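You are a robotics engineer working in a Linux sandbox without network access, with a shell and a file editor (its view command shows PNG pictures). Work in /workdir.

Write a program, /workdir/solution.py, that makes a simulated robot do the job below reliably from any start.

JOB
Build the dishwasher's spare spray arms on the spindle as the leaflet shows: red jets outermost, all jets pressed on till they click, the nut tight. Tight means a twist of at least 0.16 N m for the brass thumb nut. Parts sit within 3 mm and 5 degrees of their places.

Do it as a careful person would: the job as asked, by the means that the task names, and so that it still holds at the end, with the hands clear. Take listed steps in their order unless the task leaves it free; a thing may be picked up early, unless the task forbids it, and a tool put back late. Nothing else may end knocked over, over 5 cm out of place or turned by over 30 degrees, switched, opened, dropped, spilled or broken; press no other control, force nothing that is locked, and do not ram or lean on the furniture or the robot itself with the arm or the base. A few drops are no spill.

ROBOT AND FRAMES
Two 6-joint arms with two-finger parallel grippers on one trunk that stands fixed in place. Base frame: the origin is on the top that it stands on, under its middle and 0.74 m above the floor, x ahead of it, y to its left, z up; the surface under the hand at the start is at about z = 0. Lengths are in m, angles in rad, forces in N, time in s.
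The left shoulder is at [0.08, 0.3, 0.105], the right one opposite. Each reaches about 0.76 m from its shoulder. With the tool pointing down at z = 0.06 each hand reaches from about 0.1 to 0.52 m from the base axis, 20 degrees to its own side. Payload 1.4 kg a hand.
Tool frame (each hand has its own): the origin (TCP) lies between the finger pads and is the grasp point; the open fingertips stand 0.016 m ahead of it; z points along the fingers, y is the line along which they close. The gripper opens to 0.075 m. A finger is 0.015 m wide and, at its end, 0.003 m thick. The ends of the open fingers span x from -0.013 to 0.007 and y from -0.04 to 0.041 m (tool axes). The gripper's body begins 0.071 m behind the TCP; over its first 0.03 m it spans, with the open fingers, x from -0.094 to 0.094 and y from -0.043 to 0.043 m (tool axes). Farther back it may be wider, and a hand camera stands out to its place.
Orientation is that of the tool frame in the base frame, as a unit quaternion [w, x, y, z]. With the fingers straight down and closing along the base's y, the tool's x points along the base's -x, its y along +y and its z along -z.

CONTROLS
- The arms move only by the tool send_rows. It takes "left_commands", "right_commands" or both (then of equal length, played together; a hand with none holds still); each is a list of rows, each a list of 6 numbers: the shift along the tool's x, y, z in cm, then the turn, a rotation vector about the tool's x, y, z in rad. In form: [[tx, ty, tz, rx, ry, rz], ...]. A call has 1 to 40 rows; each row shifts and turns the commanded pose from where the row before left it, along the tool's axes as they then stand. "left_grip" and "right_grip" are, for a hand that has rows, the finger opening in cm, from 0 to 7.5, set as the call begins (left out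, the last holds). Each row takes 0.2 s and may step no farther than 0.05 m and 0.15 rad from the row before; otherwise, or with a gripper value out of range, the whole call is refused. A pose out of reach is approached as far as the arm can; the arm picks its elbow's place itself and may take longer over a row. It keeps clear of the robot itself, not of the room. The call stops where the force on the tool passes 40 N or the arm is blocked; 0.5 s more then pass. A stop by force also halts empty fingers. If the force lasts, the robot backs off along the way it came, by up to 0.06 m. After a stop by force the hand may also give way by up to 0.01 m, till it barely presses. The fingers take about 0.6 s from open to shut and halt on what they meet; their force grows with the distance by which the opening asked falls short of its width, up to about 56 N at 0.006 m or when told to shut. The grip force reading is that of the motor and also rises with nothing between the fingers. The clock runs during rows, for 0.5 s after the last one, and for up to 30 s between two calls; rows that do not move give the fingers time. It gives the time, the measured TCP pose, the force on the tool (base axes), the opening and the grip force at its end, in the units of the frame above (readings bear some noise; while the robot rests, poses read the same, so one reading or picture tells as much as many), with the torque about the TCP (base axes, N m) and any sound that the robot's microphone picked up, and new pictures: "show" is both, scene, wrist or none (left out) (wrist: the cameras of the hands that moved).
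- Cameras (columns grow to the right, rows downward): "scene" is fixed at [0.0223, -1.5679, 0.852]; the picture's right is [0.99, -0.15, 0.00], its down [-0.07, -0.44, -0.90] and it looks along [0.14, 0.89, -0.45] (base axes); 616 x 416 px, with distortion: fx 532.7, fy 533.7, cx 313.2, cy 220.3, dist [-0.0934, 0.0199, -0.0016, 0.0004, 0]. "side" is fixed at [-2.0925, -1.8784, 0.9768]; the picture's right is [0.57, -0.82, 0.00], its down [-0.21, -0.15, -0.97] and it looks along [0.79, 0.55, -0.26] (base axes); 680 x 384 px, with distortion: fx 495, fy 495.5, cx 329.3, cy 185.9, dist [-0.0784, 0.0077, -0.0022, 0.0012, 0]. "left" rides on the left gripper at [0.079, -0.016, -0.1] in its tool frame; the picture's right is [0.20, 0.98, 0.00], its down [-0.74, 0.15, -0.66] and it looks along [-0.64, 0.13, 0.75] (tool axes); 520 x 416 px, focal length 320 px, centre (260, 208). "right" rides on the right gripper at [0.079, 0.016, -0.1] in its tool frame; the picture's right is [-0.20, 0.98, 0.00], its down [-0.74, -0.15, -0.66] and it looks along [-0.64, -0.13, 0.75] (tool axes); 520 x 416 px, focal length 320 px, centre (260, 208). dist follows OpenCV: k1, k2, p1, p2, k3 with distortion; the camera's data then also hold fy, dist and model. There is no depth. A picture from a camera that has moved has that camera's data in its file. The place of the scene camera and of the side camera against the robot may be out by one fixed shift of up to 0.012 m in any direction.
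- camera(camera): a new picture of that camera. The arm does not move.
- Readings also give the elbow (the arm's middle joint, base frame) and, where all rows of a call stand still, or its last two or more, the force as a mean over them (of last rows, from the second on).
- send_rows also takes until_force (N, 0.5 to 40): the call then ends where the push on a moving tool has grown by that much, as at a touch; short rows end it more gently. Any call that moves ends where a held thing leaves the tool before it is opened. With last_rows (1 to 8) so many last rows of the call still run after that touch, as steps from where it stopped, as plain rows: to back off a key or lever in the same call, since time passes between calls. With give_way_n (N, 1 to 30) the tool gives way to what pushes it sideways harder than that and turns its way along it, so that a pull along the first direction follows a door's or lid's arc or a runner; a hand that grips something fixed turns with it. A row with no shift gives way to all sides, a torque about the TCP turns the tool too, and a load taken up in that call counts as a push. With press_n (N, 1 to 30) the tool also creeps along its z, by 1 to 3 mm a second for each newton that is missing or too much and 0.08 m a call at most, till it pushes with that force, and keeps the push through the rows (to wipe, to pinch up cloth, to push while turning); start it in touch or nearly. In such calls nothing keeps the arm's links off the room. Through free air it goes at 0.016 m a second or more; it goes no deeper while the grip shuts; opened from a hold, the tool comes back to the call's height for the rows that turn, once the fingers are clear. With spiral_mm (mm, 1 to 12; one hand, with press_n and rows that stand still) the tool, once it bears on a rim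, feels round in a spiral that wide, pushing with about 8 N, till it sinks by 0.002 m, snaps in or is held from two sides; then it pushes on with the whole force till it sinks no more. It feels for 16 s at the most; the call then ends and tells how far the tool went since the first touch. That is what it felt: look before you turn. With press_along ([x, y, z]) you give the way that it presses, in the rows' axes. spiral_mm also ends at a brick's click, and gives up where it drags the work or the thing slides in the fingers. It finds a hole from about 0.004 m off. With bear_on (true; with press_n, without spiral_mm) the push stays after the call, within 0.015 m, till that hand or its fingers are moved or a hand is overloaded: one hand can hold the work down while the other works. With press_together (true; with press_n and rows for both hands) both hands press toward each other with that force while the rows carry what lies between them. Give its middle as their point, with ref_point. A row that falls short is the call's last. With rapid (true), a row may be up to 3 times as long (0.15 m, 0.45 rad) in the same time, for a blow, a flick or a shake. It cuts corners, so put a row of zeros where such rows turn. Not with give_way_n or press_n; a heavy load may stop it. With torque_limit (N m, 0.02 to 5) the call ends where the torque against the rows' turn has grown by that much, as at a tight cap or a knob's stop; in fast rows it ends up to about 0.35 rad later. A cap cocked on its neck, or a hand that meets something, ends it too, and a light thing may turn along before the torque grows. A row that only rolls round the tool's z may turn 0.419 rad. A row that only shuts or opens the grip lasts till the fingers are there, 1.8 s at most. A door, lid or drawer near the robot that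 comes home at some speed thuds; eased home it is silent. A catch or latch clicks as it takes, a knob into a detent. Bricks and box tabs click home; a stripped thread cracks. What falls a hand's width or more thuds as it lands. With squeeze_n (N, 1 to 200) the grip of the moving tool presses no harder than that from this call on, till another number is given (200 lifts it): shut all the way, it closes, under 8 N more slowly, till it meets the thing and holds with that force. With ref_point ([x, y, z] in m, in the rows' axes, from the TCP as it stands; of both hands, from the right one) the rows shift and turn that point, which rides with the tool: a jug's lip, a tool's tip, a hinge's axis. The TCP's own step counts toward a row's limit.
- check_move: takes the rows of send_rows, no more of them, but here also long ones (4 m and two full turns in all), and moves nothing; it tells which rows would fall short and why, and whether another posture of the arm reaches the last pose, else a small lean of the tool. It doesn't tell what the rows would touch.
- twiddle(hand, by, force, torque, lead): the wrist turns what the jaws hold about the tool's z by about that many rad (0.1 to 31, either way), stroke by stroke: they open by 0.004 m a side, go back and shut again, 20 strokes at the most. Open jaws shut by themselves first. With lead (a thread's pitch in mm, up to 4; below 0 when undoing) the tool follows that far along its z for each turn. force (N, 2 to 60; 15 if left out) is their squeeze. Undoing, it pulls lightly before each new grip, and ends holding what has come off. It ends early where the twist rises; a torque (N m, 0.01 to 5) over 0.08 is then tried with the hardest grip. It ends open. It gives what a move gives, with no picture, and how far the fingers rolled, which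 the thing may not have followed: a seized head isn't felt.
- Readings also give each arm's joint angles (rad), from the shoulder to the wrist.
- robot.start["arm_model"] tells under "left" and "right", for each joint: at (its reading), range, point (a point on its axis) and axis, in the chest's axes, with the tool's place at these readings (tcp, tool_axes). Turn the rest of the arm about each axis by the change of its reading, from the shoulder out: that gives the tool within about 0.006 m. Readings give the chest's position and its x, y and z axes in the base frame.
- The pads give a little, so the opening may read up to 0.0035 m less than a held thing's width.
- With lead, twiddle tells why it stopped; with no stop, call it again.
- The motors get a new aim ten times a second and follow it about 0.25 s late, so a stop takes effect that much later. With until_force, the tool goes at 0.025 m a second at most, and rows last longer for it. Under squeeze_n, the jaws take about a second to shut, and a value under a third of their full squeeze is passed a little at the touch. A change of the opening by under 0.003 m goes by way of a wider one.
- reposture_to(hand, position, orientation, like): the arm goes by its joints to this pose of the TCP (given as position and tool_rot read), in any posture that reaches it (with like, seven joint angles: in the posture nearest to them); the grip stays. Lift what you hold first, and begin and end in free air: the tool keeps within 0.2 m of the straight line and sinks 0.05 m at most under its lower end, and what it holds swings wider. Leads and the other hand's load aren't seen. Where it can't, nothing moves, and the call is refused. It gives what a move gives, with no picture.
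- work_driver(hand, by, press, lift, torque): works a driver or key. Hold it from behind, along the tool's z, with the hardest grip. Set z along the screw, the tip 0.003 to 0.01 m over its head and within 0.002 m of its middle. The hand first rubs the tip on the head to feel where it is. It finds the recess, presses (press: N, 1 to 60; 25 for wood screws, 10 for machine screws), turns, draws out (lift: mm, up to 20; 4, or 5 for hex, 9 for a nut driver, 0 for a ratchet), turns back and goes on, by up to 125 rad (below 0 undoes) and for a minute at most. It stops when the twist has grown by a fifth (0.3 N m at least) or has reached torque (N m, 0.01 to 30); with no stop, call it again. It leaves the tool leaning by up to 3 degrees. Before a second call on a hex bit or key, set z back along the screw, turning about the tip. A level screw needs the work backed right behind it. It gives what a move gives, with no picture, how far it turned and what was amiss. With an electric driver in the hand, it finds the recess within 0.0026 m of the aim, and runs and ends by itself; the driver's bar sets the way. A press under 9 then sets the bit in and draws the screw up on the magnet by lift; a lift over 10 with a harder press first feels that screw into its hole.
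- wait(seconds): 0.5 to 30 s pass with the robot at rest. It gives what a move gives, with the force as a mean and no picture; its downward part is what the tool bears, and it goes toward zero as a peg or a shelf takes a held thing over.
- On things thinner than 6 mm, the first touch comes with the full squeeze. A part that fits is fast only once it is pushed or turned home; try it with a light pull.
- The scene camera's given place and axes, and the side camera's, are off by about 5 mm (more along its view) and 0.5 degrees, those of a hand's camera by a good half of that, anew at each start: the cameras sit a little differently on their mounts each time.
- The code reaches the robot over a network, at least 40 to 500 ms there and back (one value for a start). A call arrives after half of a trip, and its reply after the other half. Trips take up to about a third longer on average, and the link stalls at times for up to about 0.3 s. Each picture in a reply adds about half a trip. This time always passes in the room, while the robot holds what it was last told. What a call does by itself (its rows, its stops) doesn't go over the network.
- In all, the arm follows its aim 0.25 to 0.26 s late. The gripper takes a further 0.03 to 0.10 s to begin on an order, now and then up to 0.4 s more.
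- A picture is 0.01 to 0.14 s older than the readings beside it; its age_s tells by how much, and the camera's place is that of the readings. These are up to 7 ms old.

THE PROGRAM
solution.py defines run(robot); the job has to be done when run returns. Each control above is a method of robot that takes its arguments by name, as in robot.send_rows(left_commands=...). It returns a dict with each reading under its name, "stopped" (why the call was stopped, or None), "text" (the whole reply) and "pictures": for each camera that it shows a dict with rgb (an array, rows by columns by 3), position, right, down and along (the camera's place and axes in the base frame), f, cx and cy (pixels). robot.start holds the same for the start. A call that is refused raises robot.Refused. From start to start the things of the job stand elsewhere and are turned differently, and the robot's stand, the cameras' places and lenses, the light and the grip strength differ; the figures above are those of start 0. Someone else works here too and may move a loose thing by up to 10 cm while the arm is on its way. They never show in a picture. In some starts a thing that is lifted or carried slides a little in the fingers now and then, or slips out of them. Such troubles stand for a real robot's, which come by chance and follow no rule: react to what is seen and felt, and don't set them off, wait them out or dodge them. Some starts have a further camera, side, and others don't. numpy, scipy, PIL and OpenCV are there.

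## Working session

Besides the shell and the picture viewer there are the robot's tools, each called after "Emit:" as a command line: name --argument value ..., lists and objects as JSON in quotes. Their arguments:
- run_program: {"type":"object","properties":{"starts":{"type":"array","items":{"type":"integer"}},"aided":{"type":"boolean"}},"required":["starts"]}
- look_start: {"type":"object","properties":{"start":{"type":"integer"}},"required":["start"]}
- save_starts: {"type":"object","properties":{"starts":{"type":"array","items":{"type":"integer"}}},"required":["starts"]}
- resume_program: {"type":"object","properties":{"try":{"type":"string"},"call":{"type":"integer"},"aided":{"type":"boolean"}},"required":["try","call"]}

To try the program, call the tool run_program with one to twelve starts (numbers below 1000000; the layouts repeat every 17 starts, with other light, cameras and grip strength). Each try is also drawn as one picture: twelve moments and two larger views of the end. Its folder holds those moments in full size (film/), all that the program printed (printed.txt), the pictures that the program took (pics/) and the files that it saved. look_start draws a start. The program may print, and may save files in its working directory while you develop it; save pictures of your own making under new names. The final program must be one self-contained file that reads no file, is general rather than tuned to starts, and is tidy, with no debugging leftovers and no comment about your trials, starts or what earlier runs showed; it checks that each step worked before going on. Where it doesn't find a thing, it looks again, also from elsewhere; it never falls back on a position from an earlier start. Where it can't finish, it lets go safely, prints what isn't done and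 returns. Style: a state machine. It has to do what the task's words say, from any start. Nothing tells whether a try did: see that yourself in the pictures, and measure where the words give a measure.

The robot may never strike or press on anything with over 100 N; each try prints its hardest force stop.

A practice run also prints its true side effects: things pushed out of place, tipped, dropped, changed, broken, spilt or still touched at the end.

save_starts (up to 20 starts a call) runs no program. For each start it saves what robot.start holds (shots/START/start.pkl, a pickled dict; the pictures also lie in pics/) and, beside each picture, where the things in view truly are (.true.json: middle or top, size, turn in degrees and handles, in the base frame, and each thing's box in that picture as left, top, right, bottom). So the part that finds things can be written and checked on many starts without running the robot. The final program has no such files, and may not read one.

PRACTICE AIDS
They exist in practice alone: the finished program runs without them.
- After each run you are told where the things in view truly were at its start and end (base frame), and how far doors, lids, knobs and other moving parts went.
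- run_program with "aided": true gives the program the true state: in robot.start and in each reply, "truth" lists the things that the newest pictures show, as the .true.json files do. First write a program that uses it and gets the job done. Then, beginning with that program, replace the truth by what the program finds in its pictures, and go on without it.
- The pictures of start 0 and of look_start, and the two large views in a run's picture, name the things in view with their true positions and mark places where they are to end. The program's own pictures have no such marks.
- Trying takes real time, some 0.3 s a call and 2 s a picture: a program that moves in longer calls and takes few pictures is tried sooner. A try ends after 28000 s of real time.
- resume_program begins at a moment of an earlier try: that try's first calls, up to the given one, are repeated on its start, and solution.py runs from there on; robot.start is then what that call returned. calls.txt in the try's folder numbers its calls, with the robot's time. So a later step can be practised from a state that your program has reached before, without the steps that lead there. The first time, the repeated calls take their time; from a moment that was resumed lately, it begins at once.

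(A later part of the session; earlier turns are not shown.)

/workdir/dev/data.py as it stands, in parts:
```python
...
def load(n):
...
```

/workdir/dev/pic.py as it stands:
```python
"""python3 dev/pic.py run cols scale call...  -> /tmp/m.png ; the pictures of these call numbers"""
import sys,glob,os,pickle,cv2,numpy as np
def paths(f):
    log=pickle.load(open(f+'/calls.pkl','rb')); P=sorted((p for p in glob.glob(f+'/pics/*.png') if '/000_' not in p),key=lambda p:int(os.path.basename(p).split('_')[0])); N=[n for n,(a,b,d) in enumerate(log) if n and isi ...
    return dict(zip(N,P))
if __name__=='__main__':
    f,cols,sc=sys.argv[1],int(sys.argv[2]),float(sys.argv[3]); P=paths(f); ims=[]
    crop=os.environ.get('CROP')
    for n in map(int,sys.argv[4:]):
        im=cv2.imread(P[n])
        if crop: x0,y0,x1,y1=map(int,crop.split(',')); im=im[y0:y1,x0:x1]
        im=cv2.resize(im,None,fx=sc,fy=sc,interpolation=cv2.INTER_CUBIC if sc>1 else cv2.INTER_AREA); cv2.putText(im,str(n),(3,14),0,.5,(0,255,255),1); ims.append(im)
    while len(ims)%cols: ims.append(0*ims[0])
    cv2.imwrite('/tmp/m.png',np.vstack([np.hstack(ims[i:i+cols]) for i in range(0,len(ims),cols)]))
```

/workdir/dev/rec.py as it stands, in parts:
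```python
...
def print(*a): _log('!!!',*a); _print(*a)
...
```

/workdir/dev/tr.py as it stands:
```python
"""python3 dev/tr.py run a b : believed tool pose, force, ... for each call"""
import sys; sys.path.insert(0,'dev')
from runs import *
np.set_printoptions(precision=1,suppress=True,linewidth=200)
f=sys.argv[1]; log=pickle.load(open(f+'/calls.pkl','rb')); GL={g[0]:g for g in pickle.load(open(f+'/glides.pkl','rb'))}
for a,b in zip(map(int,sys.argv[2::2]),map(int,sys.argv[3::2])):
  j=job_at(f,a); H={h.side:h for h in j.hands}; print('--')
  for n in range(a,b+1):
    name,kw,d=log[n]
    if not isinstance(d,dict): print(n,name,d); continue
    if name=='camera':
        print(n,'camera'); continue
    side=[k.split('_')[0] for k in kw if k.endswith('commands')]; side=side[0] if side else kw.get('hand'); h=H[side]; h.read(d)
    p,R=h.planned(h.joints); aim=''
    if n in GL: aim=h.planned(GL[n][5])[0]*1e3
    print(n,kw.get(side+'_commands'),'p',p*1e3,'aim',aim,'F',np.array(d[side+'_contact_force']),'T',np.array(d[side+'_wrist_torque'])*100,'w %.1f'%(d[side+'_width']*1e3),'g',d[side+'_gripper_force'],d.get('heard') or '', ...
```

Emit:
run_program --starts '[30,31,32,33,34,35,37,41,42,43,45,46]' --aided true

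```text
start 30: the program ran to its end; ended at 1874 s after 681 calls; force stops 0; side effects: none; picture: runs/028_start30/film.png
truly, at the start (base frame, m): slide ring middle [0.367, 0.334, 0.008], turned 62.0 degrees; wide wash arm middle [0.13, 0.115, 0.015], turned 3.0 degrees; thin rinse arm middle [0.152, -0.087, 0.013], turned 2.0 degrees; brass thumb nut middle [0.255, -0.023, 0.011], turned -176.0 degrees; wash jet middle [0.497, 0.27, 0.008], turned 132.0 degrees; wash jet middle [0.408, 0.268, 0.011], turned -126.0 degrees; drive jet middle [0.313, 0.053, 0.011], turned 101.0 degrees; drive jet middle [0.343, 0.188, 0.011], turned 56.0 degrees; rinse jet middle [0.478, -0.274, 0.009], turned 28.0 degrees; rinse jet middle [0.314, -0.234, 0.011], turned 106.0 degrees; rinse jet middle [0.101, -0.137, 0.008], turned 109.0 degrees; rack tag middle [0.424, 0.403, 0.02], turned -90.0 degrees; push pin middle [0.359, 0.435, 0.024], turned -90.0 degrees; rack tag middle [0.424, 0.445, 0.02], turned -90.0 degrees; top rail middle [0.319, 0.493, 0.009], turned 0.0 degrees; top rail middle [0.319, 0.545, 0.009], turned 0.0 degrees
truly, at the end (base frame, m): wide wash arm middle [0.339, -0.01, 0.051], turned 91.0 degrees; spacer bush middle [0.339, -0.01, 0.072], turned 0.0 degrees; thin rinse arm middle [0.339, -0.01, 0.09], turned -1.0 degrees; brass thumb nut middle [0.339, -0.01, 0.107], turned 63.0 degrees; wash jet middle [0.339, -0.065, 0.064], turned 140.0 degrees; wash jet middle [0.338, 0.083, 0.064], turned -24.0 degrees; wash jet middle [0.338, 0.045, 0.064], turned -18.0 degrees; wash jet middle [0.34, -0.103, 0.064], turned 142.0 degrees; drive jet middle [0.34, -0.141, 0.064], turned 82.0 degrees; drive jet middle [0.337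, 0.121, 0.064], turned -3.0 degrees; rinse jet middle [0.401, -0.011, 0.101], turned 93.0 degrees; rinse jet middle [0.227, -0.009, 0.101], turned 167.0 degrees; rinse jet middle [0.451, -0.011, 0.101], turned 105.0 degrees; rinse jet middle [0.277, -0.009, 0.101], turned 65.0 degrees; top rail middle [0.319, 0.493, 0.009], turned 0.0 degrees; top rail middle [0.319, 0.545, 0.009], turned 0.0 degrees
the slide ring isn't where it was
the yellow rinse jet didn't click
the brass thumb nut isn't where it was
done
clock 1874.0 cpu 103 calls 681

start 31: the program ran to its end; ended at 1900 s after 634 calls; force stops 0; side effects: none; picture: runs/028_start31/film.png
truly, at the start (base frame, m): slide ring middle [0.418, -0.002, 0.008], turned 135.0 degrees; wide wash arm middle [0.236, 0.106, 0.016], turned 2.0 degrees; spacer bush middle [0.151, -0.15, 0.008], turned 16.0 degrees; thin rinse arm middle [0.367, -0.121, 0.013], turned -176.0 degrees; brass thumb nut middle [0.334, -0.218, 0.011], turned -57.0 degrees; wash jet middle [0.356, 0.012, 0.011], turned 21.0 degrees; wash jet middle [0.23, -0.182, 0.011], turned -24.0 degrees; wash jet middle [0.197, 0.208, 0.008], turned 173.0 degrees; wash jet middle [0.423, 0.227, 0.011], turned 139.0 degrees; drive jet middle [0.272, 0.194, 0.011], turned 169.0 degrees; drive jet middle [0.314, 0.028, 0.011], turned -82.0 degrees; rinse jet middle [0.547, -0.295, 0.008], turned 107.0 degrees; rinse jet middle [0.264, -0.252, 0.011], turned -45.0 degrees; rinse jet middle [0.504, -0.205, 0.011], turned 104.0 degrees; rinse jet middle [0.504, -0.43, 0.008], turned 103.0 degrees; push pin middle [0.409, 0.385, 0.024], turned -90.0 degrees
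truly, at the end (base frame, m): slide ring middle [0.389, -0.06, 0.034], turned 144.0 degrees; wide wash arm middle [0.389, -0.06, 0.051], turned 90.0 degrees; spacer bush middle [0.389, -0.06, 0.072], turned 32.0 degrees; thin rinse arm middle [0.389, -0.06, 0.09], turned -178.0 degrees; brass thumb nut middle [0.389, -0.06, 0.107], turned -117.0 degrees; wash jet middle [0.39, -0.005, 0.064], turned -70.0 degrees; wash jet middle [0.389, -0.153, 0.064], turned 66.0 degrees; wash jet middle [0.389, -0.115, 0.064], turned -174.0 degrees; wash jet middle [0.39, 0.033, 0.064], turned 65.0 degrees; drive jet middle [0.39, 0.071, 0.064], turned 105.0 degrees; drive jet middle [0.389, -0.191, 0.064], turned -84.0 degrees; rinse jet middle [0.501, -0.056, 0.101], turned 62.0 degrees; rinse jet middle [0.327, -0.062, 0.101], turned -42.0 degrees; rinse jet middle [0.451, -0.058, 0.101], turned 76.0 degrees; rinse jet middle [0.277, -0.064, 0.101], turned 134.0 degrees; push pin middle [0.259, 0.385, 0.024], turned -90.0 degrees
the slide ring isn't where it was
the slide ring isn't where it was
the fingers didn't get the slide ring
the blue wash jet didn't click
the thread didn't take the nut
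done
clock 1899.5 cpu 95 calls 634

start 32: the program ran to its end; ended at 1163 s after 419 calls; force stops 0; side effects: none; picture: runs/028_start32/film.png
truly, at the start (base frame, m): slide ring middle [0.378, 0.195, 0.008], turned 144.0 degrees; wide wash arm middle [0.177, 0.202, 0.016], turned -77.0 degrees; spacer bush middle [0.209, 0.01, 0.011], turned 6.0 degrees; thin rinse arm middle [0.127, -0.134, 0.012], turned -21.0 degrees; brass thumb nut middle [0.388, -0.244, 0.011], turned -33.0 degrees; wash jet middle [0.374, 0.386, 0.011], turned -14.0 degrees; wash jet middle [0.489, 0.337, 0.008], turned -23.0 degrees; drive jet middle [0.377, 0.25, 0.011], turned -115.0 degrees; drive jet middle [0.356, 0.432, 0.011], turned 11.0 degrees; rack tag middle [0.424, 0.503, 0.02], turned -90.0 degrees; rubber bumper middle [0.319, -0.525, 0.016], turned -90.0 degrees; spray arm set leaflet middle [0.586, 0.09, 0.133], turned -90.0 degrees; spray face middle [0.219, -0.52, 0.008], turned -90.0 degrees; top rail middle [0.319, 0.593, 0.009], turned 0.0 degrees; face gasket middle [0.129, -0.525, 0.014], turned -90.0 degrees; top rail middle [0.319, 0.645, 0.009], turned 0.0 degrees
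truly, at the end (base frame, m): wide wash arm middle [0.339, 0.09, 0.051], turned -90.0 degrees; spacer bush middle [0.339, 0.09, 0.072], turned 21.0 degrees; thin rinse arm middle [0.339, 0.09, 0.09], turned 0.0 degrees; brass thumb nut middle [0.388, -0.244, 0.011], turned -33.0 degrees; rinse jet middle [0.401, 0.09, 0.101], turned -44.0 degrees; spray face middle [0.219, -0.52, 0.008], turned -90.0 degrees; face gasket middle [0.129, -0.525, 0.014], turned -90.0 degrees; rubber bumper middle [0.319, -0.525, 0.016], turned -90.0 degrees; top rail middle [0.319, 0.593, 0.009], turned 0.0 degrees; top rail middle [0.319, 0.645, 0.009], turned 0.0 degrees; shot glass rack middle [0.319, 0.82, 0.033], turned -90.0 degrees; spray valve leaflet middle [0.508, -0.725, 0.133], turned -90.0 degrees; squeeze lever middle [0.354, -0.853, 0.009], turned -90.0 degrees
the fingers didn't get the yellow rinse jet
the red drive jet isn't where it was
can't go on: no hand can get at the yellow rinse jet
not done: yellow rinse jet, brass thumb nut, tightening the nut
clock 1162.4 cpu 89 calls 419

start 33: the program ran to its end; ended at 562 s after 228 calls; force stops 0; side effects: none; picture: runs/028_start33/film.png
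truly, at the start (base frame, m): slide ring middle [0.455, 0.02, 0.008], turned -131.0 degrees; wide wash arm middle [0.161, 0.242, 0.013], turned 97.0 degrees; spacer bush middle [0.337, -0.216, 0.011], turned -140.0 degrees; thin rinse arm middle [0.183, -0.151, 0.01], turned -87.0 degrees; brass thumb nut middle [0.284, -0.035, 0.011], turned 156.0 degrees; wash jet middle [0.419, 0.23, 0.011], turned -150.0 degrees; wash jet middle [0.442, 0.079, 0.011], turned 38.0 degrees; wash jet middle [0.278, 0.103, 0.011], turned 6.0 degrees; drive jet middle [0.434, -0.042, 0.011], turned 73.0 degrees; rinse jet middle [0.478, -0.166, 0.011], turned 170.0 degrees; rinse jet middle [0.307, -0.11, 0.011], turned 103.0 degrees; rinse jet middle [0.387, -0.051, 0.011], turned 19.0 degrees; rack tag middle [0.474, 0.453, 0.02], turned -90.0 degrees; push pin middle [0.409, 0.485, 0.024], turned -90.0 degrees; rack tag middle [0.474, 0.495, 0.02], turned -90.0 degrees; top rail middle [0.369, 0.543, 0.009], turned 0.0 degrees
truly, at the end (base frame, m): slide ring middle [0.389, 0.04, 0.034], turned 179.0 degrees; wide wash arm middle [0.161, 0.242, 0.013], turned 97.0 degrees; spacer bush middle [0.337, -0.216, 0.011], turned -140.0 degrees; thin rinse arm middle [0.183, -0.151, 0.01], turned -87.0 degrees; brass thumb nut middle [0.284, -0.035, 0.011], turned 156.0 degrees; wash jet middle [0.442, 0.079, 0.011], turned 38.0 degrees; wash jet middle [0.278, 0.103, 0.011], turned 6.0 degrees; wash jet middle [0.237, 0.276, 0.011], turned 150.0 degrees; drive jet middle [0.281, 0.191, 0.011], turned -130.0 degrees; rinse jet middle [0.478, -0.166, 0.011], turned 170.0 degrees; rinse jet middle [0.238, -0.083, 0.011], turned 51.0 degrees; face gasket middle [0.179, -0.575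, 0.014], turned -90.0 degrees; spray face middle [0.269, -0.57, 0.008], turned -90.0 degrees; top rail middle [0.369, 0.543, 0.009], turned 0.0 degrees; rubber bumper middle [0.369, -0.575, 0.016], turned -90.0 degrees; top rail middle [0.369, 0.595, 0.009], turned 0.0 degrees
the slide ring doesn't slide down
stopped: a pose was out of reach
stopped: a pose was out of reach
stopped: a pose was out of reach
stopped: a pose was out of reach
stopped: a pose was out of reach
stopped: a pose was out of reach
stopped: a pose was out of reach
stopped: a pose was out of reach
stopped: a pose was out of reach
stopped: a pose was out of reach
stopped: a pose was out of reach
can't go on: too many tries at recovering
not done: wide wash arm, blue wash jet, red drive jet, spacer bush, thin rinse arm, yellow rinse jet, brass thumb nut, tightening the nut
clock 562.0 cpu 69 calls 228

start 34: the program ran to its end; ended at 1738 s after 638 calls; force stops 0; side effects: none; picture: runs/028_start34/film.png
truly, at the start (base frame, m): slide ring middle [0.399, 0.206, 0.008], turned -128.0 degrees; wide wash arm middle [0.215, 0.001, 0.016], turned 159.0 degrees; spacer bush middle [0.489, -0.436, 0.008], turned 86.0 degrees; thin rinse arm middle [0.17, -0.227, 0.013], turned -94.0 degrees; brass thumb nut middle [0.356, -0.238, 0.011], turned 13.0 degrees; wash jet middle [0.301, 0.184, 0.011], turned 164.0 degrees; wash jet middle [0.439, 0.008, 0.011], turned -169.0 degrees; wash jet middle [0.406, 0.092, 0.011], turned -116.0 degrees; wash jet middle [0.426, -0.176, 0.011], turned 172.0 degrees; drive jet middle [0.472, 0.143, 0.011], turned 143.0 degrees; drive jet middle [0.421, -0.125, 0.011], turned -151.0 degrees; rinse jet middle [0.299, -0.452, 0.011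], turned 18.0 degrees; rinse jet middle [0.431, -0.079, 0.011], turned 98.0 degrees; rinse jet middle [0.331, -0.417, 0.011], turned 180.0 degrees; rinse jet middle [0.282, -0.39, 0.011], turned -10.0 degrees; rack tag middle [0.424, 0.303, 0.02], turned -90.0 degrees
truly, at the end (base frame, m): slide ring middle [0.339, -0.11, 0.034], turned 174.0 degrees; wide wash arm middle [0.339, -0.11, 0.051], turned 90.0 degrees; spacer bush middle [0.339, -0.11, 0.072], turned 133.0 degrees; thin rinse arm middle [0.339, -0.11, 0.09], turned 180.0 degrees; brass thumb nut middle [0.339, -0.11, 0.107], turned 73.0 degrees; wash jet middle [0.339, -0.017, 0.064], turned 106.0 degrees; wash jet middle [0.339, -0.165, 0.064], turned -88.0 degrees; wash jet middle [0.339, -0.055, 0.064], turned -157.0 degrees; wash jet middle [0.339, -0.203, 0.064], turned 160.0 degrees; drive jet middle [0.339, 0.021, 0.064], turned 0.0 degrees; drive jet middle [0.34, -0.241, 0.064], turned -102.0 degrees; rinse jet middle [0.451, -0.11, 0.101], turned 31.0 degrees; rinse jet middle [0.227, -0.109, 0.101], turned 173.0 degrees; rinse jet middle [0.277, -0.109, 0.101], turned 146.0 degrees; rinse jet middle [0.401, -0.11, 0.101], turned 15.0 degrees; push pin middle [0.209, 0.335, 0.024], turned -90.0 degrees
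the yellow rinse jet didn't click
the yellow rinse jet isn't where it was
done
clock 1737.9 cpu 94 calls 638

start 35: the program ran to its end; ended at 2110 s after 784 calls; force stops 0; side effects: none; picture: runs/028_start35/film.png
truly, at the start (base frame, m): slide ring middle [0.35, -0.193, 0.008], turned 31.0 degrees; wide wash arm middle [0.197, -0.044, 0.016], turned 119.0 degrees; spacer bush middle [0.502, -0.186, 0.011], turned -18.0 degrees; thin rinse arm middle [0.181, -0.409, 0.012], turned -102.0 degrees; brass thumb nut middle [0.361, -0.512, 0.011], turned -32.0 degrees; wash jet middle [0.32, -0.247, 0.011], turned 25.0 degrees; wash jet middle [0.403, -0.12, 0.011], turned 174.0 degrees; drive jet middle [0.388, -0.031, 0.011], turned 39.0 degrees; rinse jet middle [0.279, -0.361, 0.011], turned 45.0 degrees; rinse jet middle [0.405, -0.388, 0.011], turned -57.0 degrees; rinse jet middle [0.489, -0.278, 0.011], turned 124.0 degrees; rinse jet middle [0.259, -0.593, 0.011], turned -22.0 degrees; top rail middle [0.369, 0.295, 0.009], turned 0.0 degrees; top rail middle [0.369, 0.243, 0.009], turned 0.0 degrees; push pin middle [0.409, 0.185, 0.024], turned -90.0 degrees; push pin middle [0.359, 0.185, 0.024], turned -90.0 degrees
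truly, at the end (base frame, m): slide ring middle [0.389, -0.26, 0.034], turned -152.0 degrees; wide wash arm middle [0.389, -0.26, 0.051], turned 89.0 degrees; spacer bush middle [0.389, -0.26, 0.072], turned 42.0 degrees; thin rinse arm middle [0.389, -0.26, 0.09], turned 1.0 degrees; brass thumb nut middle [0.389, -0.26, 0.107], turned -40.0 degrees; wash jet middle [0.387, -0.353, 0.064], turned 110.0 degrees; wash jet middle [0.388, -0.315, 0.064], turned 39.0 degrees; wash jet middle [0.39, -0.205, 0.064], turned -27.0 degrees; drive jet middle [0.386, -0.391, 0.064], turned -105.0 degrees; drive jet middle [0.392, -0.129, 0.064], turned 144.0 degrees; rinse jet middle [0.451, -0.259, 0.101], turned 43.0 degrees; rinse jet middle [0.277, -0.262, 0.101], turned -26.0 degrees; rinse jet middle [0.501, -0.259, 0.101], turned 14.0 degrees; rinse jet middle [0.327, -0.261, 0.101], turned 44.0 degrees; shot glass rack middle [0.369, 0.47, 0.033], turned -90.0 degrees; top rail middle [0.369, 0.295, 0.009], turned 0.0 degrees
the slide ring doesn't slide down
the slide ring doesn't slide down
the slide ring isn't where it was
the blue wash jet didn't click
the blue wash jet didn't click
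the blue wash jet didn't click
done
clock 2110.2 cpu 109 calls 784

start 37: the program ran to its end; ended at 1714 s after 586 calls; force stops 0; side effects: none; picture: runs/028_start37/film.png
truly, at the start (base frame, m): slide ring middle [0.439, 0.276, 0.008], turned -148.0 degrees; wide wash arm middle [0.248, 0.124, 0.016], turned 97.0 degrees; spacer bush middle [0.368, -0.24, 0.011], turned -87.0 degrees; thin rinse arm middle [0.408, -0.423, 0.01], turned 3.0 degrees; brass thumb nut middle [0.3, -0.169, 0.011], turned 55.0 degrees; wash jet middle [0.369, 0.266, 0.011], turned 86.0 degrees; wash jet middle [0.348, -0.181, 0.011], turned -9.0 degrees; wash jet middle [0.071, 0.053, 0.008], turned -123.0 degrees; drive jet middle [0.332, 0.187, 0.011], turned 169.0 degrees; drive jet middle [0.468, 0.207, 0.011], turned 15.0 degrees; rinse jet middle [0.201, -0.194, 0.011], turned -148.0 degrees; rinse jet middle [0.159, 0.067, 0.009], turned -58.0 degrees; rack tag middle [0.424, 0.353, 0.02], turned -90.0 degrees; push pin middle [0.359, 0.385, 0.024], turned -90.0 degrees; rack tag middle [0.424, 0.395, 0.02], turned -90.0 degrees; push pin middle [0.309, 0.385, 0.024], turned -90.0 degrees
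truly, at the end (base frame, m): wide wash arm middle [0.339, -0.06, 0.051], turned 90.0 degrees; spacer bush middle [0.339, -0.06, 0.072], turned 93.0 degrees; thin rinse arm middle [0.339, -0.06, 0.09], turned 0.0 degrees; brass thumb nut middle [0.339, -0.06, 0.107], turned 115.0 degrees; wash jet middle [0.34, 0.033, 0.064], turned -6.0 degrees; wash jet middle [0.339, -0.115, 0.064], turned -16.0 degrees; wash jet middle [0.34, -0.005, 0.064], turned 76.0 degrees; wash jet middle [0.339, -0.153, 0.064], turned -36.0 degrees; drive jet middle [0.339, -0.191, 0.064], turned -166.0 degrees; drive jet middle [0.34, 0.071, 0.064], turned -78.0 degrees; rinse jet middle [0.401, -0.06, 0.101], turned 123.0 degrees; rinse jet middle [0.277, -0.06, 0.101], turned -12.0 degrees; rinse jet middle [0.451, -0.06, 0.101], turned -58.0 degrees; rinse jet middle [0.227, -0.06, 0.101], turned 16.0 degrees; push pin middle [0.209, 0.385, 0.024], turned -90.0 degrees; push pin middle [0.259, 0.385, 0.024], turned -90.0 degrees
the spacer bush isn't where it was
done
clock 1713.4 cpu 100 calls 586

start 41: the program ran to its end; ended at 2167 s after 750 calls; force stops 2, the hardest at 40 N; side effects: none; picture: runs/028_start41/film.png
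truly, at the start (base frame, m): slide ring middle [0.095, 0.15, 0.005], turned 155.0 degrees; wide wash arm middle [0.272, 0.207, 0.016], turned -91.0 degrees; spacer bush middle [0.453, 0.038, 0.011], turned 87.0 degrees; thin rinse arm middle [0.179, -0.183, 0.01], turned 83.0 degrees; brass thumb nut middle [0.346, -0.183, 0.011], turned 103.0 degrees; wash jet middle [0.354, 0.397, 0.008], turned 36.0 degrees; wash jet middle [0.411, 0.385, 0.011], turned -75.0 degrees; wash jet middle [0.468, 0.223, 0.011], turned 13.0 degrees; wash jet middle [0.412, 0.317, 0.011], turned -11.0 degrees; drive jet middle [0.369, 0.191, 0.011], turned -172.0 degrees; drive jet middle [0.159, 0.206, 0.008], turned 126.0 degrees; rinse jet middle [0.417, -0.085, 0.011], turned -53.0 degrees; rinse jet middle [0.376, -0.015, 0.011], turned 54.0 degrees; rinse jet middle [0.494, -0.076, 0.011], turned 180.0 degrees; rinse jet middle [0.358, 0.097, 0.011], turned 117.0 degrees; rack tag middle [0.474, 0.453, 0.02], turned -90.0 degrees
truly, at the end (base frame, m): slide ring middle [0.389, 0.04, 0.034], turned 93.0 degrees; wide wash arm middle [0.389, 0.04, 0.051], turned -90.0 degrees; spacer bush middle [0.389, 0.04, 0.072], turned 26.0 degrees; thin rinse arm middle [0.389, 0.039, 0.09], turned -180.0 degrees; brass thumb nut middle [0.389, 0.04, 0.107], turned 148.0 degrees; wash jet middle [0.389, 0.133, 0.064], turned 22.0 degrees; wash jet middle [0.389, -0.053, 0.064], turned -119.0 degrees; wash jet middle [0.389, -0.015, 0.064], turned -76.0 degrees; wash jet middle [0.389, 0.095, 0.064], turned -102.0 degrees; drive jet middle [0.389, -0.091, 0.064], turned -175.0 degrees; drive jet middle [0.389, 0.171, 0.064], turned 36.0 degrees; rinse jet middle [0.501, 0.04, 0.101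], turned -71.0 degrees; rinse jet middle [0.327, 0.039, 0.101], turned 55.0 degrees; rinse jet middle [0.277, 0.039, 0.101], turned 150.0 degrees; rinse jet middle [0.451, 0.04, 0.101], turned 174.0 degrees; face gasket middle [0.179, -0.575, 0.014], turned -90.0 degrees
the slide ring isn't where it was
the yellow rinse jet isn't where it was
the spacer bush isn't where it was
the yellow rinse jet isn't where it was
the yellow rinse jet didn't click
stopped: stopped in row 7 (left hand): the force on the tool passed its limit at 40 N (the readings are from after the stop); the commanded pose is now the measured one
stopped: stopped in row 5 (left hand): the force on the tool passed its limit at 40 N (the readings are from after the stop); the commanded pose is now the measured one
the yellow rinse jet didn't click
done
clock 2166.8 cpu 114 calls 750

start 42: the program ran to its end; ended at 1610 s after 609 calls; force stops 0; side effects: none; picture: runs/028_start42/film.png
truly, at the start (base frame, m): slide ring middle [0.502, -0.012, 0.008], turned -77.0 degrees; wide wash arm middle [0.185, 0.0, 0.015], turned -66.0 degrees; spacer bush middle [0.359, -0.258, 0.011], turned -64.0 degrees; thin rinse arm middle [0.252, -0.365, 0.013], turned 91.0 degrees; brass thumb nut middle [0.401, -0.336, 0.011], turned -117.0 degrees; wash jet middle [0.454, -0.209, 0.011], turned 125.0 degrees; wash jet middle [0.434, -0.259, 0.011], turned 98.0 degrees; wash jet middle [0.468, -0.158, 0.011], turned 98.0 degrees; wash jet middle [0.301, -0.153, 0.011], turned -157.0 degrees; drive jet middle [0.382, -0.008, 0.011], turned -132.0 degrees; drive jet middle [0.501, 0.084, 0.011], turned 171.0 degrees; rinse jet middle [0.369, -0.401, 0.011], turned 105.0 degrees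; rinse jet middle [0.207, -0.414, 0.009], turned 126.0 degrees; rinse jet middle [0.354, -0.503, 0.011], turned 41.0 degrees; push pin middle [0.409, 0.285, 0.024], turned -90.0 degrees; push pin middle [0.359, 0.285, 0.024], turned -90.0 degrees
truly, at the end (base frame, m): slide ring middle [0.389, -0.16, 0.034], turned -77.0 degrees; wide wash arm middle [0.389, -0.16, 0.051], turned -89.0 degrees; spacer bush middle [0.389, -0.16, 0.072], turned -33.0 degrees; thin rinse arm middle [0.389, -0.16, 0.09], turned -179.0 degrees; brass thumb nut middle [0.389, -0.16, 0.107], turned -147.0 degrees; wash jet middle [0.388, -0.105, 0.064], turned -144.0 degrees; wash jet middle [0.391, -0.253, 0.064], turned -168.0 degrees; wash jet middle [0.39, -0.215, 0.064], turned -158.0 degrees; wash jet middle [0.387, -0.067, 0.064], turned -129.0 degrees; drive jet middle [0.392, -0.291, 0.064], turned -147.0 degrees; rinse jet middle [0.451, -0.158, 0.101], turned 118.0 degrees; rinse jet middle [0.327, -0.161, 0.101], turned -163.0 degrees; rinse jet middle [0.277, -0.163, 0.101], turned 81.0 degrees; rinse jet middle [0.501, -0.157, 0.101], turned 71.0 degrees; push pin middle [0.259, 0.285, 0.024], turned -90.0 degrees; top rail middle [0.369, 0.395, 0.009], turned 0.0 degrees
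the wide wash arm isn't where it was
the blue wash jet isn't where it was
the yellow rinse jet didn't click
the brass thumb nut isn't where it was
done
clock 1609.5 cpu 93 calls 609

start 43: the program ran to its end; ended at 1840 s after 635 calls; force stops 0; side effects: none; picture: runs/028_start43/film.png
truly, at the start (base frame, m): slide ring middle [0.454, 0.255, 0.008], turned 77.0 degrees; wide wash arm middle [0.14, 0.075, 0.013], turned -96.0 degrees; spacer bush middle [0.503, -0.366, 0.011], turned 35.0 degrees; thin rinse arm middle [0.508, -0.31, 0.013], turned -177.0 degrees; brass thumb nut middle [0.297, -0.047, 0.011], turned -104.0 degrees; wash jet middle [0.317, 0.088, 0.011], turned -45.0 degrees; wash jet middle [0.505, 0.083, 0.011], turned 117.0 degrees; wash jet middle [0.527, 0.22, 0.01], turned 12.0 degrees; wash jet middle [0.507, -0.084, 0.011], turned -112.0 degrees; drive jet middle [0.382, 0.014, 0.011], turned 24.0 degrees; drive jet middle [0.5, -0.126, 0.011], turned 40.0 degrees; rinse jet middle [0.367, -0.237, 0.011], turned 134.0 degrees; rinse jet middle [0.34, -0.171, 0.011], turned -174.0 degrees; rinse jet middle [0.231, -0.303, 0.011], turned 158.0 degrees; rinse jet middle [0.169, -0.264, 0.008], turned -123.0 degrees; push pin middle [0.409, 0.385, 0.024], turned -90.0 degrees
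truly, at the end (base frame, m): slide ring middle [0.389, -0.06, 0.034], turned 34.0 degrees; wide wash arm middle [0.389, -0.06, 0.051], turned -90.0 degrees; spacer bush middle [0.389, -0.06, 0.072], turned 17.0 degrees; thin rinse arm middle [0.389, -0.06, 0.09], turned -179.0 degrees; brass thumb nut middle [0.389, -0.06, 0.107], turned -74.0 degrees; wash jet middle [0.389, -0.153, 0.064], turned -46.0 degrees; wash jet middle [0.389, -0.005, 0.064], turned 64.0 degrees; wash jet middle [0.389, 0.033, 0.064], turned 19.0 degrees; wash jet middle [0.389, -0.115, 0.064], turned -74.0 degrees; drive jet middle [0.389, 0.071, 0.064], turned -28.0 degrees; drive jet middle [0.389, -0.191, 0.064], turned 62.0 degrees; rinse jet middle [0.501, -0.058, 0.101], turned 72.0 degrees; rinse jet middle [0.451, -0.059, 0.101], turned -174.0 degrees; rinse jet middle [0.327, -0.061, 0.101], turned -148.0 degrees; rinse jet middle [0.277, -0.061, 0.101], turned -95.0 degrees; push pin middle [0.259, 0.385, 0.024], turned -90.0 degrees
the blue wash jet didn't click
done
clock 1839.7 cpu 89 calls 635

start 45: the program ran to its end; ended at 1495 s after 565 calls; force stops 0; side effects: none; picture: runs/028_start45/film.png
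truly, at the start (base frame, m): slide ring middle [0.448, -0.124, 0.008], turned 106.0 degrees; wide wash arm middle [0.185, -0.117, 0.016], turned -163.0 degrees; spacer bush middle [0.344, -0.315, 0.011], turned 48.0 degrees; thin rinse arm middle [0.185, -0.482, 0.012], turned 62.0 degrees; brass thumb nut middle [0.495, -0.526, 0.011], turned -77.0 degrees; wash jet middle [0.391, -0.157, 0.011], turned 94.0 degrees; wash jet middle [0.387, 0.088, 0.01], turned 71.0 degrees; wash jet middle [0.456, -0.285, 0.011], turned 154.0 degrees; wash jet middle [0.431, 0.071, 0.011], turned -165.0 degrees; drive jet middle [0.472, -0.186, 0.011], turned 29.0 degrees; drive jet middle [0.336, 0.031, 0.011], turned -120.0 degrees; rinse jet middle [0.265, -0.313, 0.011], turned 177.0 degrees; rinse jet middle [0.306, -0.566, 0.011], turned -9.0 degrees; rinse jet middle [0.379, -0.445, 0.011], turned 68.0 degrees; rinse jet middle [0.395, -0.368, 0.011], turned -52.0 degrees; top rail middle [0.369, 0.295, 0.009], turned 0.0 degrees
truly, at the end (base frame, m): slide ring middle [0.389, -0.26, 0.034], turned 106.0 degrees; wide wash arm middle [0.389, -0.26, 0.051], turned -91.0 degrees; spacer bush middle [0.389, -0.26, 0.072], turned 33.0 degrees; thin rinse arm middle [0.389, -0.26, 0.09], turned -180.0 degrees; brass thumb nut middle [0.389, -0.26, 0.107], turned 0.0 degrees; wash jet middle [0.389, -0.315, 0.064], turned -101.0 degrees; wash jet middle [0.39, -0.167, 0.064], turned 83.0 degrees; wash jet middle [0.388, -0.353, 0.064], turned 96.0 degrees; wash jet middle [0.39, -0.205, 0.064], turned -136.0 degrees; drive jet middle [0.388, -0.391, 0.064], turned -75.0 degrees; drive jet middle [0.39, -0.129, 0.064], turned -60.0 degrees; rinse jet middle [0.277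, -0.26, 0.101], turned -123.0 degrees; rinse jet middle [0.451, -0.26, 0.101], turned 38.0 degrees; rinse jet middle [0.501, -0.26, 0.101], turned 77.0 degrees; rinse jet middle [0.327, -0.26, 0.101], turned -51.0 degrees; shot glass rack middle [0.369, 0.47, 0.033], turned -90.0 degrees
the thin rinse arm isn't where it was
done
clock 1494.5 cpu 91 calls 565

start 46: the program ran to its end; ended at 1972 s after 736 calls; force stops 0; side effects: none; picture: runs/028_start46/film.png
truly, at the start (base frame, m): slide ring middle [0.377, 0.481, 0.008], turned 108.0 degrees; wide wash arm middle [0.165, 0.165, 0.013], turned -83.0 degrees; spacer bush middle [0.498, -0.026, 0.011], turned -81.0 degrees; thin rinse arm middle [0.438, -0.054, 0.013], turned 88.0 degrees; brass thumb nut middle [0.337, 0.215, 0.011], turned 66.0 degrees; wash jet middle [0.387, 0.263, 0.011], turned -7.0 degrees; wash jet middle [0.322, 0.162, 0.011], turned 134.0 degrees; wash jet middle [0.368, 0.06, 0.011], turned -118.0 degrees; wash jet middle [0.424, 0.368, 0.011], turned -4.0 degrees; drive jet middle [0.484, 0.32, 0.011], turned 166.0 degrees; rinse jet middle [0.459, 0.174, 0.011], turned -114.0 degrees; rubber bumper middle [0.369, -0.475, 0.016], turned -90.0 degrees; spray face middle [0.269, -0.47, 0.008], turned -90.0 degrees; spray arm set leaflet middle [0.636, 0.14, 0.133], turned -90.0 degrees; rack tag middle [0.474, 0.553, 0.02], turned -90.0 degrees; face gasket middle [0.179, -0.475, 0.014], turned -90.0 degrees
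truly, at the end (base frame, m): wide wash arm middle [0.389, 0.14, 0.051], turned -91.0 degrees; spacer bush middle [0.389, 0.14, 0.072], turned -114.0 degrees; thin rinse arm middle [0.389, 0.14, 0.09], turned 179.0 degrees; brass thumb nut middle [0.389, 0.14, 0.107], turned 97.0 degrees; wash jet middle [0.387, 0.085, 0.064], turned -109.0 degrees; wash jet middle [0.386, 0.047, 0.064], turned 58.0 degrees; wash jet middle [0.39, 0.195, 0.064], turned -133.0 degrees; wash jet middle [0.391, 0.233, 0.064], turned -109.0 degrees; drive jet middle [0.392, 0.271, 0.064], turned 25.0 degrees; drive jet middle [0.386, 0.009, 0.064], turned 74.0 degrees; rinse jet middle [0.501, 0.138, 0.101], turned -23.0 degrees; rinse jet middle [0.451, 0.139, 0.101], turned -135.0 degrees; face gasket middle [0.179, -0.475, 0.014], turned -90.0 degrees; spray face middle [0.269, -0.47, 0.008], turned -90.0 degrees; rubber bumper middle [0.369, -0.475, 0.016], turned -90.0 degrees; top rail middle [0.369, 0.643, 0.009], turned 0.0 degrees
the wide wash arm isn't where it was
the yellow rinse jet didn't click
the yellow rinse jet didn't click
the yellow rinse jet didn't click
the yellow rinse jet didn't click
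done
clock 1971.9 cpu 102 calls 736
```

```bash
cd /workdir; cut -c1-190 runs/028_start33/log.txt | head -90
```

```text
#0 t=0 cpu=1 SURVEY
#81 t=133 cpu=31 CHOOSE
   plan slide ring left cost 1.1 tilt 0.30 open 48 at [455.1  21.7  11.9] yaw 0 -> [389.3  41.6  29. ] 
#81 t=133 cpu=32 FETCH
      settle #84 z 62 miss [-1.4 -0.1  2.8] sag [-1.  6. -3. -1.  1.  3.]
      look #85 spindle [] arms [] new []
    true-believed [-0.4 -1.6  0.6] tilt 0 yaw -131.0
#85 t=173 cpu=32 GRASP
      settle #86 z 31 miss [-0.3 -0.9  2. ] sag [-2.  7.  1. -4.  1.  3.]
      settle #87 z 22 miss [ 0.2 -0.5 -0.1] sag [-3.  9. -1. -0.  1.  3.]
      held #89 shift [-0.  -0.5  0. ] foot [ 1.8 -0.5 19.2] w 31.6 true-believed [ 0.5 -2.   0.4] tilt 0 yaw -134.0
#89 t=185 cpu=32 CARRY
      settle #94 z 143 miss [ 0.3  0.7 -2.3] sag [  0. -15.  -2.  -3.  -8.  -6.]
      look #95 spindle [(array([-0., -0.]), 0.73)] arms [] new []
      held #95 shift [-0.   0.1 -0.1] foot [ 1.8 -0.4 19.1] w 31.6 true-believed [ 0.3 -2.  -1. ] tilt 0 yaw -178.0
      goal shift [-0. -0. -0.] 
#95 t=200 cpu=33 THREAD
      settle #96 z 134 miss [ 0.7  0.4 -0.7] sag [  3. -17.  -1.  -2.  -6.  -6.]
      settle #97 z 121 miss [-0.5 -0.5  0.6] sag [  2. -16.   0.  -4.  -4.  -5.]
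      settle #99 z 111 miss [-1.3  0.5  4.8] sag [ -2.   3.   1. -11.  -8.   3.]
      settle #102 z 111 miss [-1.   1.4  4.5] sag [  0.   6.  -6.  -6. -10.   5.]
      settle #105 z 111 miss [-0.9  1.3  4.8] sag [ -1.  10.  -7.  -1. -11.   3.]
!!! the slide ring doesn't slide down
#106 t=249 cpu=33 CARRY
      settle #110 z 143 miss [-0.6  0.2  0.1] sag [ 1. -8.  0. -3. -0.  1.]
      look #111 spindle [(array([0.8, 1.1]), 0.75)] arms [] new []
      held #111 shift [0.  0.1 0. ] foot [ 1.8 -0.3 19.1] w 31.8 true-believed [-0.3 -3.6 -1. ] tilt 0 yaw -180.0
      goal shift [ 0.8  1.1 -0. ] 
#111 t=257 cpu=34 THREAD
      settle #114 z 134 miss [-0.2 -0.7  1.4] sag [-6. -9.  1. -4. -2. -4.]
      settle #115 z 121 miss [-0.7  0.1 -1.8] sag [ -7. -11.  -1.  -4.  -4.  -6.]
      settle #117 z 111 miss [-1.   1.6  2.5] sag [ -3.   1.  -3. -12.  -0.  -1.]
      settle #119 z 51 miss [-2.   0.8 -0.1] sag [ -2.   7.  -1. -25.   2.  -3.]
#121 t=297 cpu=34 CHECK_STACK
      look #122 spindle [(array([0.6, 0.2]), 0.82)] arms [] new []
#122 t=297 cpu=35 CHOOSE
   plan yellow rinse jet right cost 1.0 tilt 0.15 open 28 at [388.1 -50.   18. ] yaw 15 -> [238.2 -80.    3. ] aside
#122 t=297 cpu=42 FETCH
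      settle #127 z 64 miss [-1.  -0.5  1.2] sag [ 1.  5. -4.  1.  3.  2.]
      look #128 spindle [(array([-0.1, -0.9]), 0.88)] arms [] new []
    true-believed [-1.2 -0.7  0.5] tilt 0 yaw 19.0
#128 t=321 cpu=43 GRASP
      settle #129 z 37 miss [-0.1 -0.6  0.6] sag [ 2.  7. -7.  2.  4.  1.]
      settle #131 z 24 miss [-0.1 -0.2 -0.9] sag [ 0.  7. -5.  1.  4. -3.]
      held #133 shift [-0.6 -0.1 -0.7] foot [ 0.3 -0.1 19.8] w 12.1 true-believed [-2.1  0.2 -0.1] tilt 0 yaw 21.0
#133 t=336 cpu=43 CARRY
      settle #137 z 63 miss [ 1.3 -1.1 -1.2] sag [ 3. -1. -1. -1. -2. -4.]
      look #138 spindle [] arms [] new []
      held #138 shift [-0.1  0.3 -0.1] foot [ 0.2  0.2 19.7] w 12.1 true-believed [-1.8 -0.7  0.2] tilt 1 yaw 50.0
#138 t=346 cpu=44 PUT_DOWN
      settle #139 z 23 miss [ 0.  -0.1  0.1] sag [ 0. -1. -1. -1. -6. -5.]
      look #142 spindle [] arms [] new [('yellow rinse jet', array([239.7, -82.6,  18. ]))]
#142 t=357 cpu=44 CHOOSE
   plan wide wash arm left cost 1.8 tilt 0.15 open 58 at [162.2 243.5  26. ] yaw 277 -> [390.3  41.3  38. ] 
#142 t=357 cpu=47 FETCH
!!! stopped: a pose was out of reach
#148 t=377 cpu=47 RECOVER
      look #151 spindle [(array([ 4.8, -0.8]), 0.82)] arms [] new []
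#151 t=383 cpu=48 CHOOSE
   plan wide wash arm left cost 1.8 tilt 0.15 open 58 at [162.8 243.6  26. ] yaw 277 -> [390.3  41.4  38. ] 
#151 t=383 cpu=49 FETCH
!!! stopped: a pose was out of reach
#154 t=390 cpu=49 RECOVER
      look #157 spindle [(array([ 3.9, -0.1]), 0.86)] arms [] new []
#157 t=396 cpu=49 CHOOSE
   plan wide wash arm left cost 1.8 tilt 0.15 open 58 at [163.5 243.7  26.1] yaw 277 -> [390.3  41.4  38. ] 
#157 t=396 cpu=50 FETCH
!!! stopped: a pose was out of reach
#160 t=403 cpu=51 RECOVER
      look #163 spindle [(array([ 1., -0.]), 0.9)] arms [] new []
#163 t=409 cpu=51 CHOOSE
   plan wide wash arm left cost 1.7 tilt 0.15 open 58 at [164.2 243.8  26.1] yaw 277 -> [390.3  41.5  38. ] 
#163 t=409 cpu=52 FETCH
      settle #166 z 65 miss [ 0.   0.1 -0.5] sag [ 2. -3. -1.  1.  1.  2.]
      look #167 spindle [] arms [] new []
    true-believed [-3.4 -1.8 -0.1] tilt 0 yaw 97.0
#167 t=418 cpu=53 GRASP
!!! stopped: a pose was out of reach
#168 t=420 cpu=53 RECOVER
      look #171 spindle [] arms [] new []
#171 t=427 cpu=53 CHOOSE
   plan wide wash arm left cost 1.7 tilt 0.15 open 58 at [164.2 243.8  26.1] yaw 277 -> [390.1  41.5  38. ] 
#171 t=427 cpu=54 FETCH
      settle #174 z 65 miss [-0.4  0.1 -0.4] sag [-4. -2. -1.  0. -2. -3.]
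      look #175 spindle [] arms [] new []
    true-believed [-3.1 -1.9  0. ] tilt 0 yaw 97.0
#175 t=437 cpu=55 GRASP
!!! stopped: a pose was out of reach
#176 t=439 cpu=55 RECOVER
      look #179 spindle [] arms [] new []
```

```bash
cd /workdir && grep -n "plan\|!!!\|turn" runs/028_start32/log.txt | cut -c1-190; grep -n -B14 -A14 "fingers didn't get" runs/028_start32/log.txt | cut -c1-200
```

```text
3:   plan slide ring left cost 0.8 tilt 0.30 open 48 at [378.7 195.4  11.9] yaw 300 -> [339.5  90.   29. ] 
25:   plan yellow rinse jet right cost 0.8 tilt 0.15 open 28 at [370.2 -53.   17.9] yaw 30 -> [189.8 -79.7   3. ] aside
42:   plan yellow rinse jet right cost 5.3 tilt 0.80 open 22 at [ 626.1 -165.9   15. ] yaw 60 -> [264.8 -79.7   3. ] aside
50:!!! the fingers didn't get the yellow rinse jet
56:   plan wide wash arm left cost 0.9 tilt 0.30 open 58 at [177.6 202.5  28.9] yaw 283 -> [339.2  90.4  38. ] 
78:   plan blue wash jet left cost 0.7 tilt 0.15 open 32 at [374.  386.5  18. ] yaw 315 -> [339.   35.5  56. ] 
97:   plan blue wash jet left cost 0.7 tilt 0.15 open 32 at [416.2  63.1  18. ] yaw 0 -> [338.2 145.5  56. ] 
116:   plan blue wash jet left cost 0.8 tilt 0.45 open 32 at [300.8 264.7  18. ] yaw 330 -> [337.9  -2.4  56. ] 
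135:   plan blue wash jet left cost 0.8 tilt 0.00 open 32 at [489.1 338.6  15. ] yaw 90 -> [338.6 183.6  56. ] 
154:   plan red drive jet left cost 0.7 tilt 0.00 open 32 at [377.7 250.1  18.1] yaw 30 -> [341.9 221.7  56. ] 
158:!!! the red drive jet isn't where it was
161:   plan red drive jet left cost 0.7 tilt 0.00 open 32 at [356.4 432.2  18. ] yaw 285 -> [341.9 221.7  56. ] 
180:   plan red drive jet left cost 1.4 tilt 0.00 open 32 at [377.5 250.5  18. ] yaw 45 -> [335.6 -40.2  56. ] 
199:   plan spacer bush left cost 0.7 tilt 0.30 open 39 at [209.6  10.3  19. ] yaw 300 -> [339.4  90.7  64. ] 
221:   plan thin rinse arm right cost 0.7 tilt 0.45 open 46 at [ 127.4 -133.9   20.8] yaw 338 -> [339.3  90.8  80. ] 
243:   plan yellow rinse jet left cost 0.7 tilt 0.30 open 28 at [188.5 -80.4  18.2] yaw 285 -> [227.3  89.8  92. ] 
262:   plan yellow rinse jet left cost 0.7 tilt 0.15 open 28 at [117.6  13.2  15.1] yaw 270 -> [278.3  90.1  92. ] 
281:   plan yellow rinse jet left cost 2.4 tilt 0.80 open 28 at [409.2 121.5  17.9] yaw 270 -> [400.2  90.5  92. ] 
300:!!! can't go on: no hand can get at the yellow rinse jet
302:!!! not done: yellow rinse jet, brass thumb nut, tightening the nut
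36-      look #119 spindle [] arms [] new []
37-      held #119 shift [-0.1  0.2 -0. ] foot [ 0.7  0.1 19.1] w 12.1 true-believed [-0.8 -0.  -0.7] tilt 1 yaw -47.0
38-#119 t=279 cpu=39 PUT_DOWN
39-      settle #120 z 22 miss [-0.3 -1.8  0.8] sag [-0.  1.  1. -9. -6. -4.]
40-      look #123 spindle [] arms [] new [('yellow rinse jet', array([189.5, -80.6,  18. ]))]
41-#123 t=290 cpu=40 CHOOSE
42-   plan yellow rinse jet right cost 5.3 tilt 0.80 open 22 at [ 626.1 -165.9   15. ] yaw 60 -> [264.8 -79.7   3. ] aside
43-#123 t=290 cpu=43 FETCH
44-      settle #128 z 61 miss [ 0.2 -0.3 -3.6] sag [ -0.  -7.  -6.   3. -13.  -5.]
45-      look #129 spindle [] arms [] new []
46-    true-believed [ 1.3 -0.4  0.5] tilt 0 yaw -77.0
47-#129 t=312 cpu=43 GRASP
48-      settle #130 z 33 miss [-0.  -0.8  2.2] sag [  1.  -4.  -6.   1. -12.  -6.]
49-      settle #133 z 21 miss [-0.2  1.2  2. ] sag [-1.  8.  2. -4. -5. -2.]
50:!!! the fingers didn't get the yellow rinse jet
51-      look #137 spindle [] arms [] new []
52-#137 t=338 cpu=44 CHOOSE
53-#137 t=338 cpu=44 SEARCH
54-      look #140 spindle [] arms [] new [('yellow rinse jet', array([ 631.2, -147. ,   15. ]))]
55-#140 t=345 cpu=45 CHOOSE
56-   plan wide wash arm left cost 0.9 tilt 0.30 open 58 at [177.6 202.5  28.9] yaw 283 -> [339.2  90.4  38. ] 
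57-#140 t=345 cpu=49 FETCH
58-      settle #145 z 68 miss [-1.   1.  -0.5] sag [-4. -3.  1. -5. -5. -5.]
59-      look #146 spindle [] arms [] new []
60-    true-believed [-0.3 -0.1  0.1] tilt 0 yaw -77.0
61-#146 t=371 cpu=50 GRASP
62-      settle #147 z 48 miss [1.4 0.4 0.8] sag [-1. -4.  3. -5. -8. -5.]
63-      settle #149 z 28 miss [-0.4  0.4 -1.2] sag [-1.  0.  1. -2. -9. -4.]
64-      held #151 shift [-0.8  0.1 -1.1] foot [ 2.   0.1 23.4] w 42.9 true-believed [-0.4 -1.4 -0.9] tilt 0 yaw -77.0
```

```bash
cd /workdir && python3 dev/tr.py runs/028_start32 126 137; python3 - <<'E'
import pickle
log=pickle.load(open('/workdir/runs/028_start32/calls.pkl','rb'))
for n in (129,137,140):
    print(n,[ (t['centre'],t['tilt']) for t in log[n][2].get('truth',[]) if t['name']=='rinse jet'])
log=pickle.load(open('/workdir/runs/028_start33/calls.pkl','rb'))
for n in (148,168,176): print(n,log[n][0],log[n][1],{k:v for k,v in log[n][2].items() if k.startswith('left') or 'reach' in k or k=='text'})
E
grep -n "^ *1[46]8\b" runs/028_start33/calls.txt | cut -c1-300; python3 dev/pic.py runs/028_start32 3 1 129 137 140
```

```text
--
126 None p [ 620.5 -177.   128.5] aim  F [4.9 0.6 2.3] T [ -1.  12. -10.] w 22.3 g 0.1  
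127 22 p [ 620.8 -176.1   55.1] aim [ 621.  -174.6   60.7] F [ 6.1 -0.3  0.2] T [-5.  6. -5.] w 22.3 g 0.1  
128 15 p [ 621.3 -174.8   57.4] aim [ 621.  -174.6   60.7] F [6.3 0.7 1.3] T [-6.  7. -1.] w 22.3 g 0.0  
129 camera
130 20 p [ 620.6 -174.5   35.8] aim [ 620.7 -174.3   33.3] F [0.3 0.1 0. ] T [-7.  8. -4.] w 22.3 g 0.1  
131 17 p [ 622.4 -172.4   28.4] aim [ 620.7 -174.3   20.8] F [-0.1  0.2  0.3] T [-2.  6. -4.] w 22.3 g 0.0  
132 15 p [ 621.1 -174.3   24.2] aim [ 620.7 -174.3   20.8] F [-9.8  0.  -0.7] T [-3. -3. -7.] w 22.3 g 0.1  
133 15 p [ 620.5 -173.2   22.6] aim [ 620.7 -174.3   20.8] F [-4.  -1.1 -0.2] T [ 0. -3.  0.] w 22.3 g 0.0  
134 6 p [ 620.7 -172.9   22.7] aim  F [-4.3  0.4 -0.1] T [-2.  0. -2.] w 0.1 g 37.9  
135 4 p [ 620.9 -173.7   22.7] aim  F [-3.7 -0.7  0.9] T [-4. -5. -1.] w 22.1 g 0.0  
136 20 p [ 623.3 -173.3  131.1] aim [ 620.6 -174.2  130.8] F [-3.2 -0.2 -1. ] T [-2. -3. -1.] w 22.1 g 0.1  
137 camera
129 [([0.627, -0.166, 0.008], 0), ([0.409, 0.121, 0.011], 0), ([0.188, -0.081, 0.011], 0)]
137 [([0.409, 0.121, 0.011], 0), ([0.188, -0.081, 0.011], 0)]
140 [([0.633, -0.146, 0.008], 0), ([0.409, 0.121, 0.011], 0), ([0.188, -0.081, 0.011], 0)]
148 send_rows {'left_commands': 24} {'left_position': [0.152, 0.2255, 0.0825], 'left_tool_rot': [0.117, 0.722, 0.678, -0.07], 'left_contact_force': [0.0, -0.3, 2.6], 'left_wrist_torque': [0.07, 0.04, 0.07], 'left_width': 0.0575, 'left_gripper_force': 0.0, 'left_joint angles': [0.745, -0.747, 0.0, 2.449, 1.215, 1.415, -0.871], 'left_elbow': [-0.0561, 0.4092, 0.3035], 'left hand out of reach, approached as far as the arm can': "row 10 (row 10: the arm would meet the robot's body; short by 0.007 m and 0.035 rad)", "left joints allow a turn about the tool's z of": [0.0, -0.175]}
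168 send_rows {'left_commands': 18} {'left_position': [0.1524, 0.2274, 0.0608], 'left_tool_rot': [0.112, 0.65, 0.748, -0.068], 'left_contact_force': [1.7, -0.8, 2.6], 'left_wrist_torque': [0.03, 0.03, 0.02], 'left_width': 0.0579, 'left_gripper_force': 0.0, 'left_joint angles': [0.712, -0.731, 0.0, 2.529, 1.119, 1.433, -0.702], 'left_elbow': [-0.0543, 0.4007, 0.3003], 'left hand out of reach, approached as far as the arm can': "row 4 (row 4: the arm would meet the robot's body; short by 0.004 m and 0.017 rad)", "left joints allow a turn about the tool's z of": [0.0, 0.0]}
176 send_rows {'left_commands': 18} {'left_position': [0.1526, 0.2267, 0.0623], 'left_tool_rot': [0.117, 0.65, 0.748, -0.069], 'left_contact_force': [-0.1, -2.2, 2.8], 'left_wrist_torque': [0.09, 0.03, 0.04], 'left_width': 0.0577, 'left_gripper_force': 0.1, 'left_joint angles': [0.716, -0.742, 0.0, 2.527, 1.121, 1.433, -0.7], 'left_elbow': [-0.0579, 0.4023, 0.3], 'left hand out of reach, approached as far as the arm can': "row 4 (row 4: the arm would meet the robot's body; short by 0.006 m and 0.035 rad)", "left joints allow a turn about the tool's z of": [0.0, 0.0]}
148:148 377.3 s send_rows
168:168 420.5 s send_rows
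```

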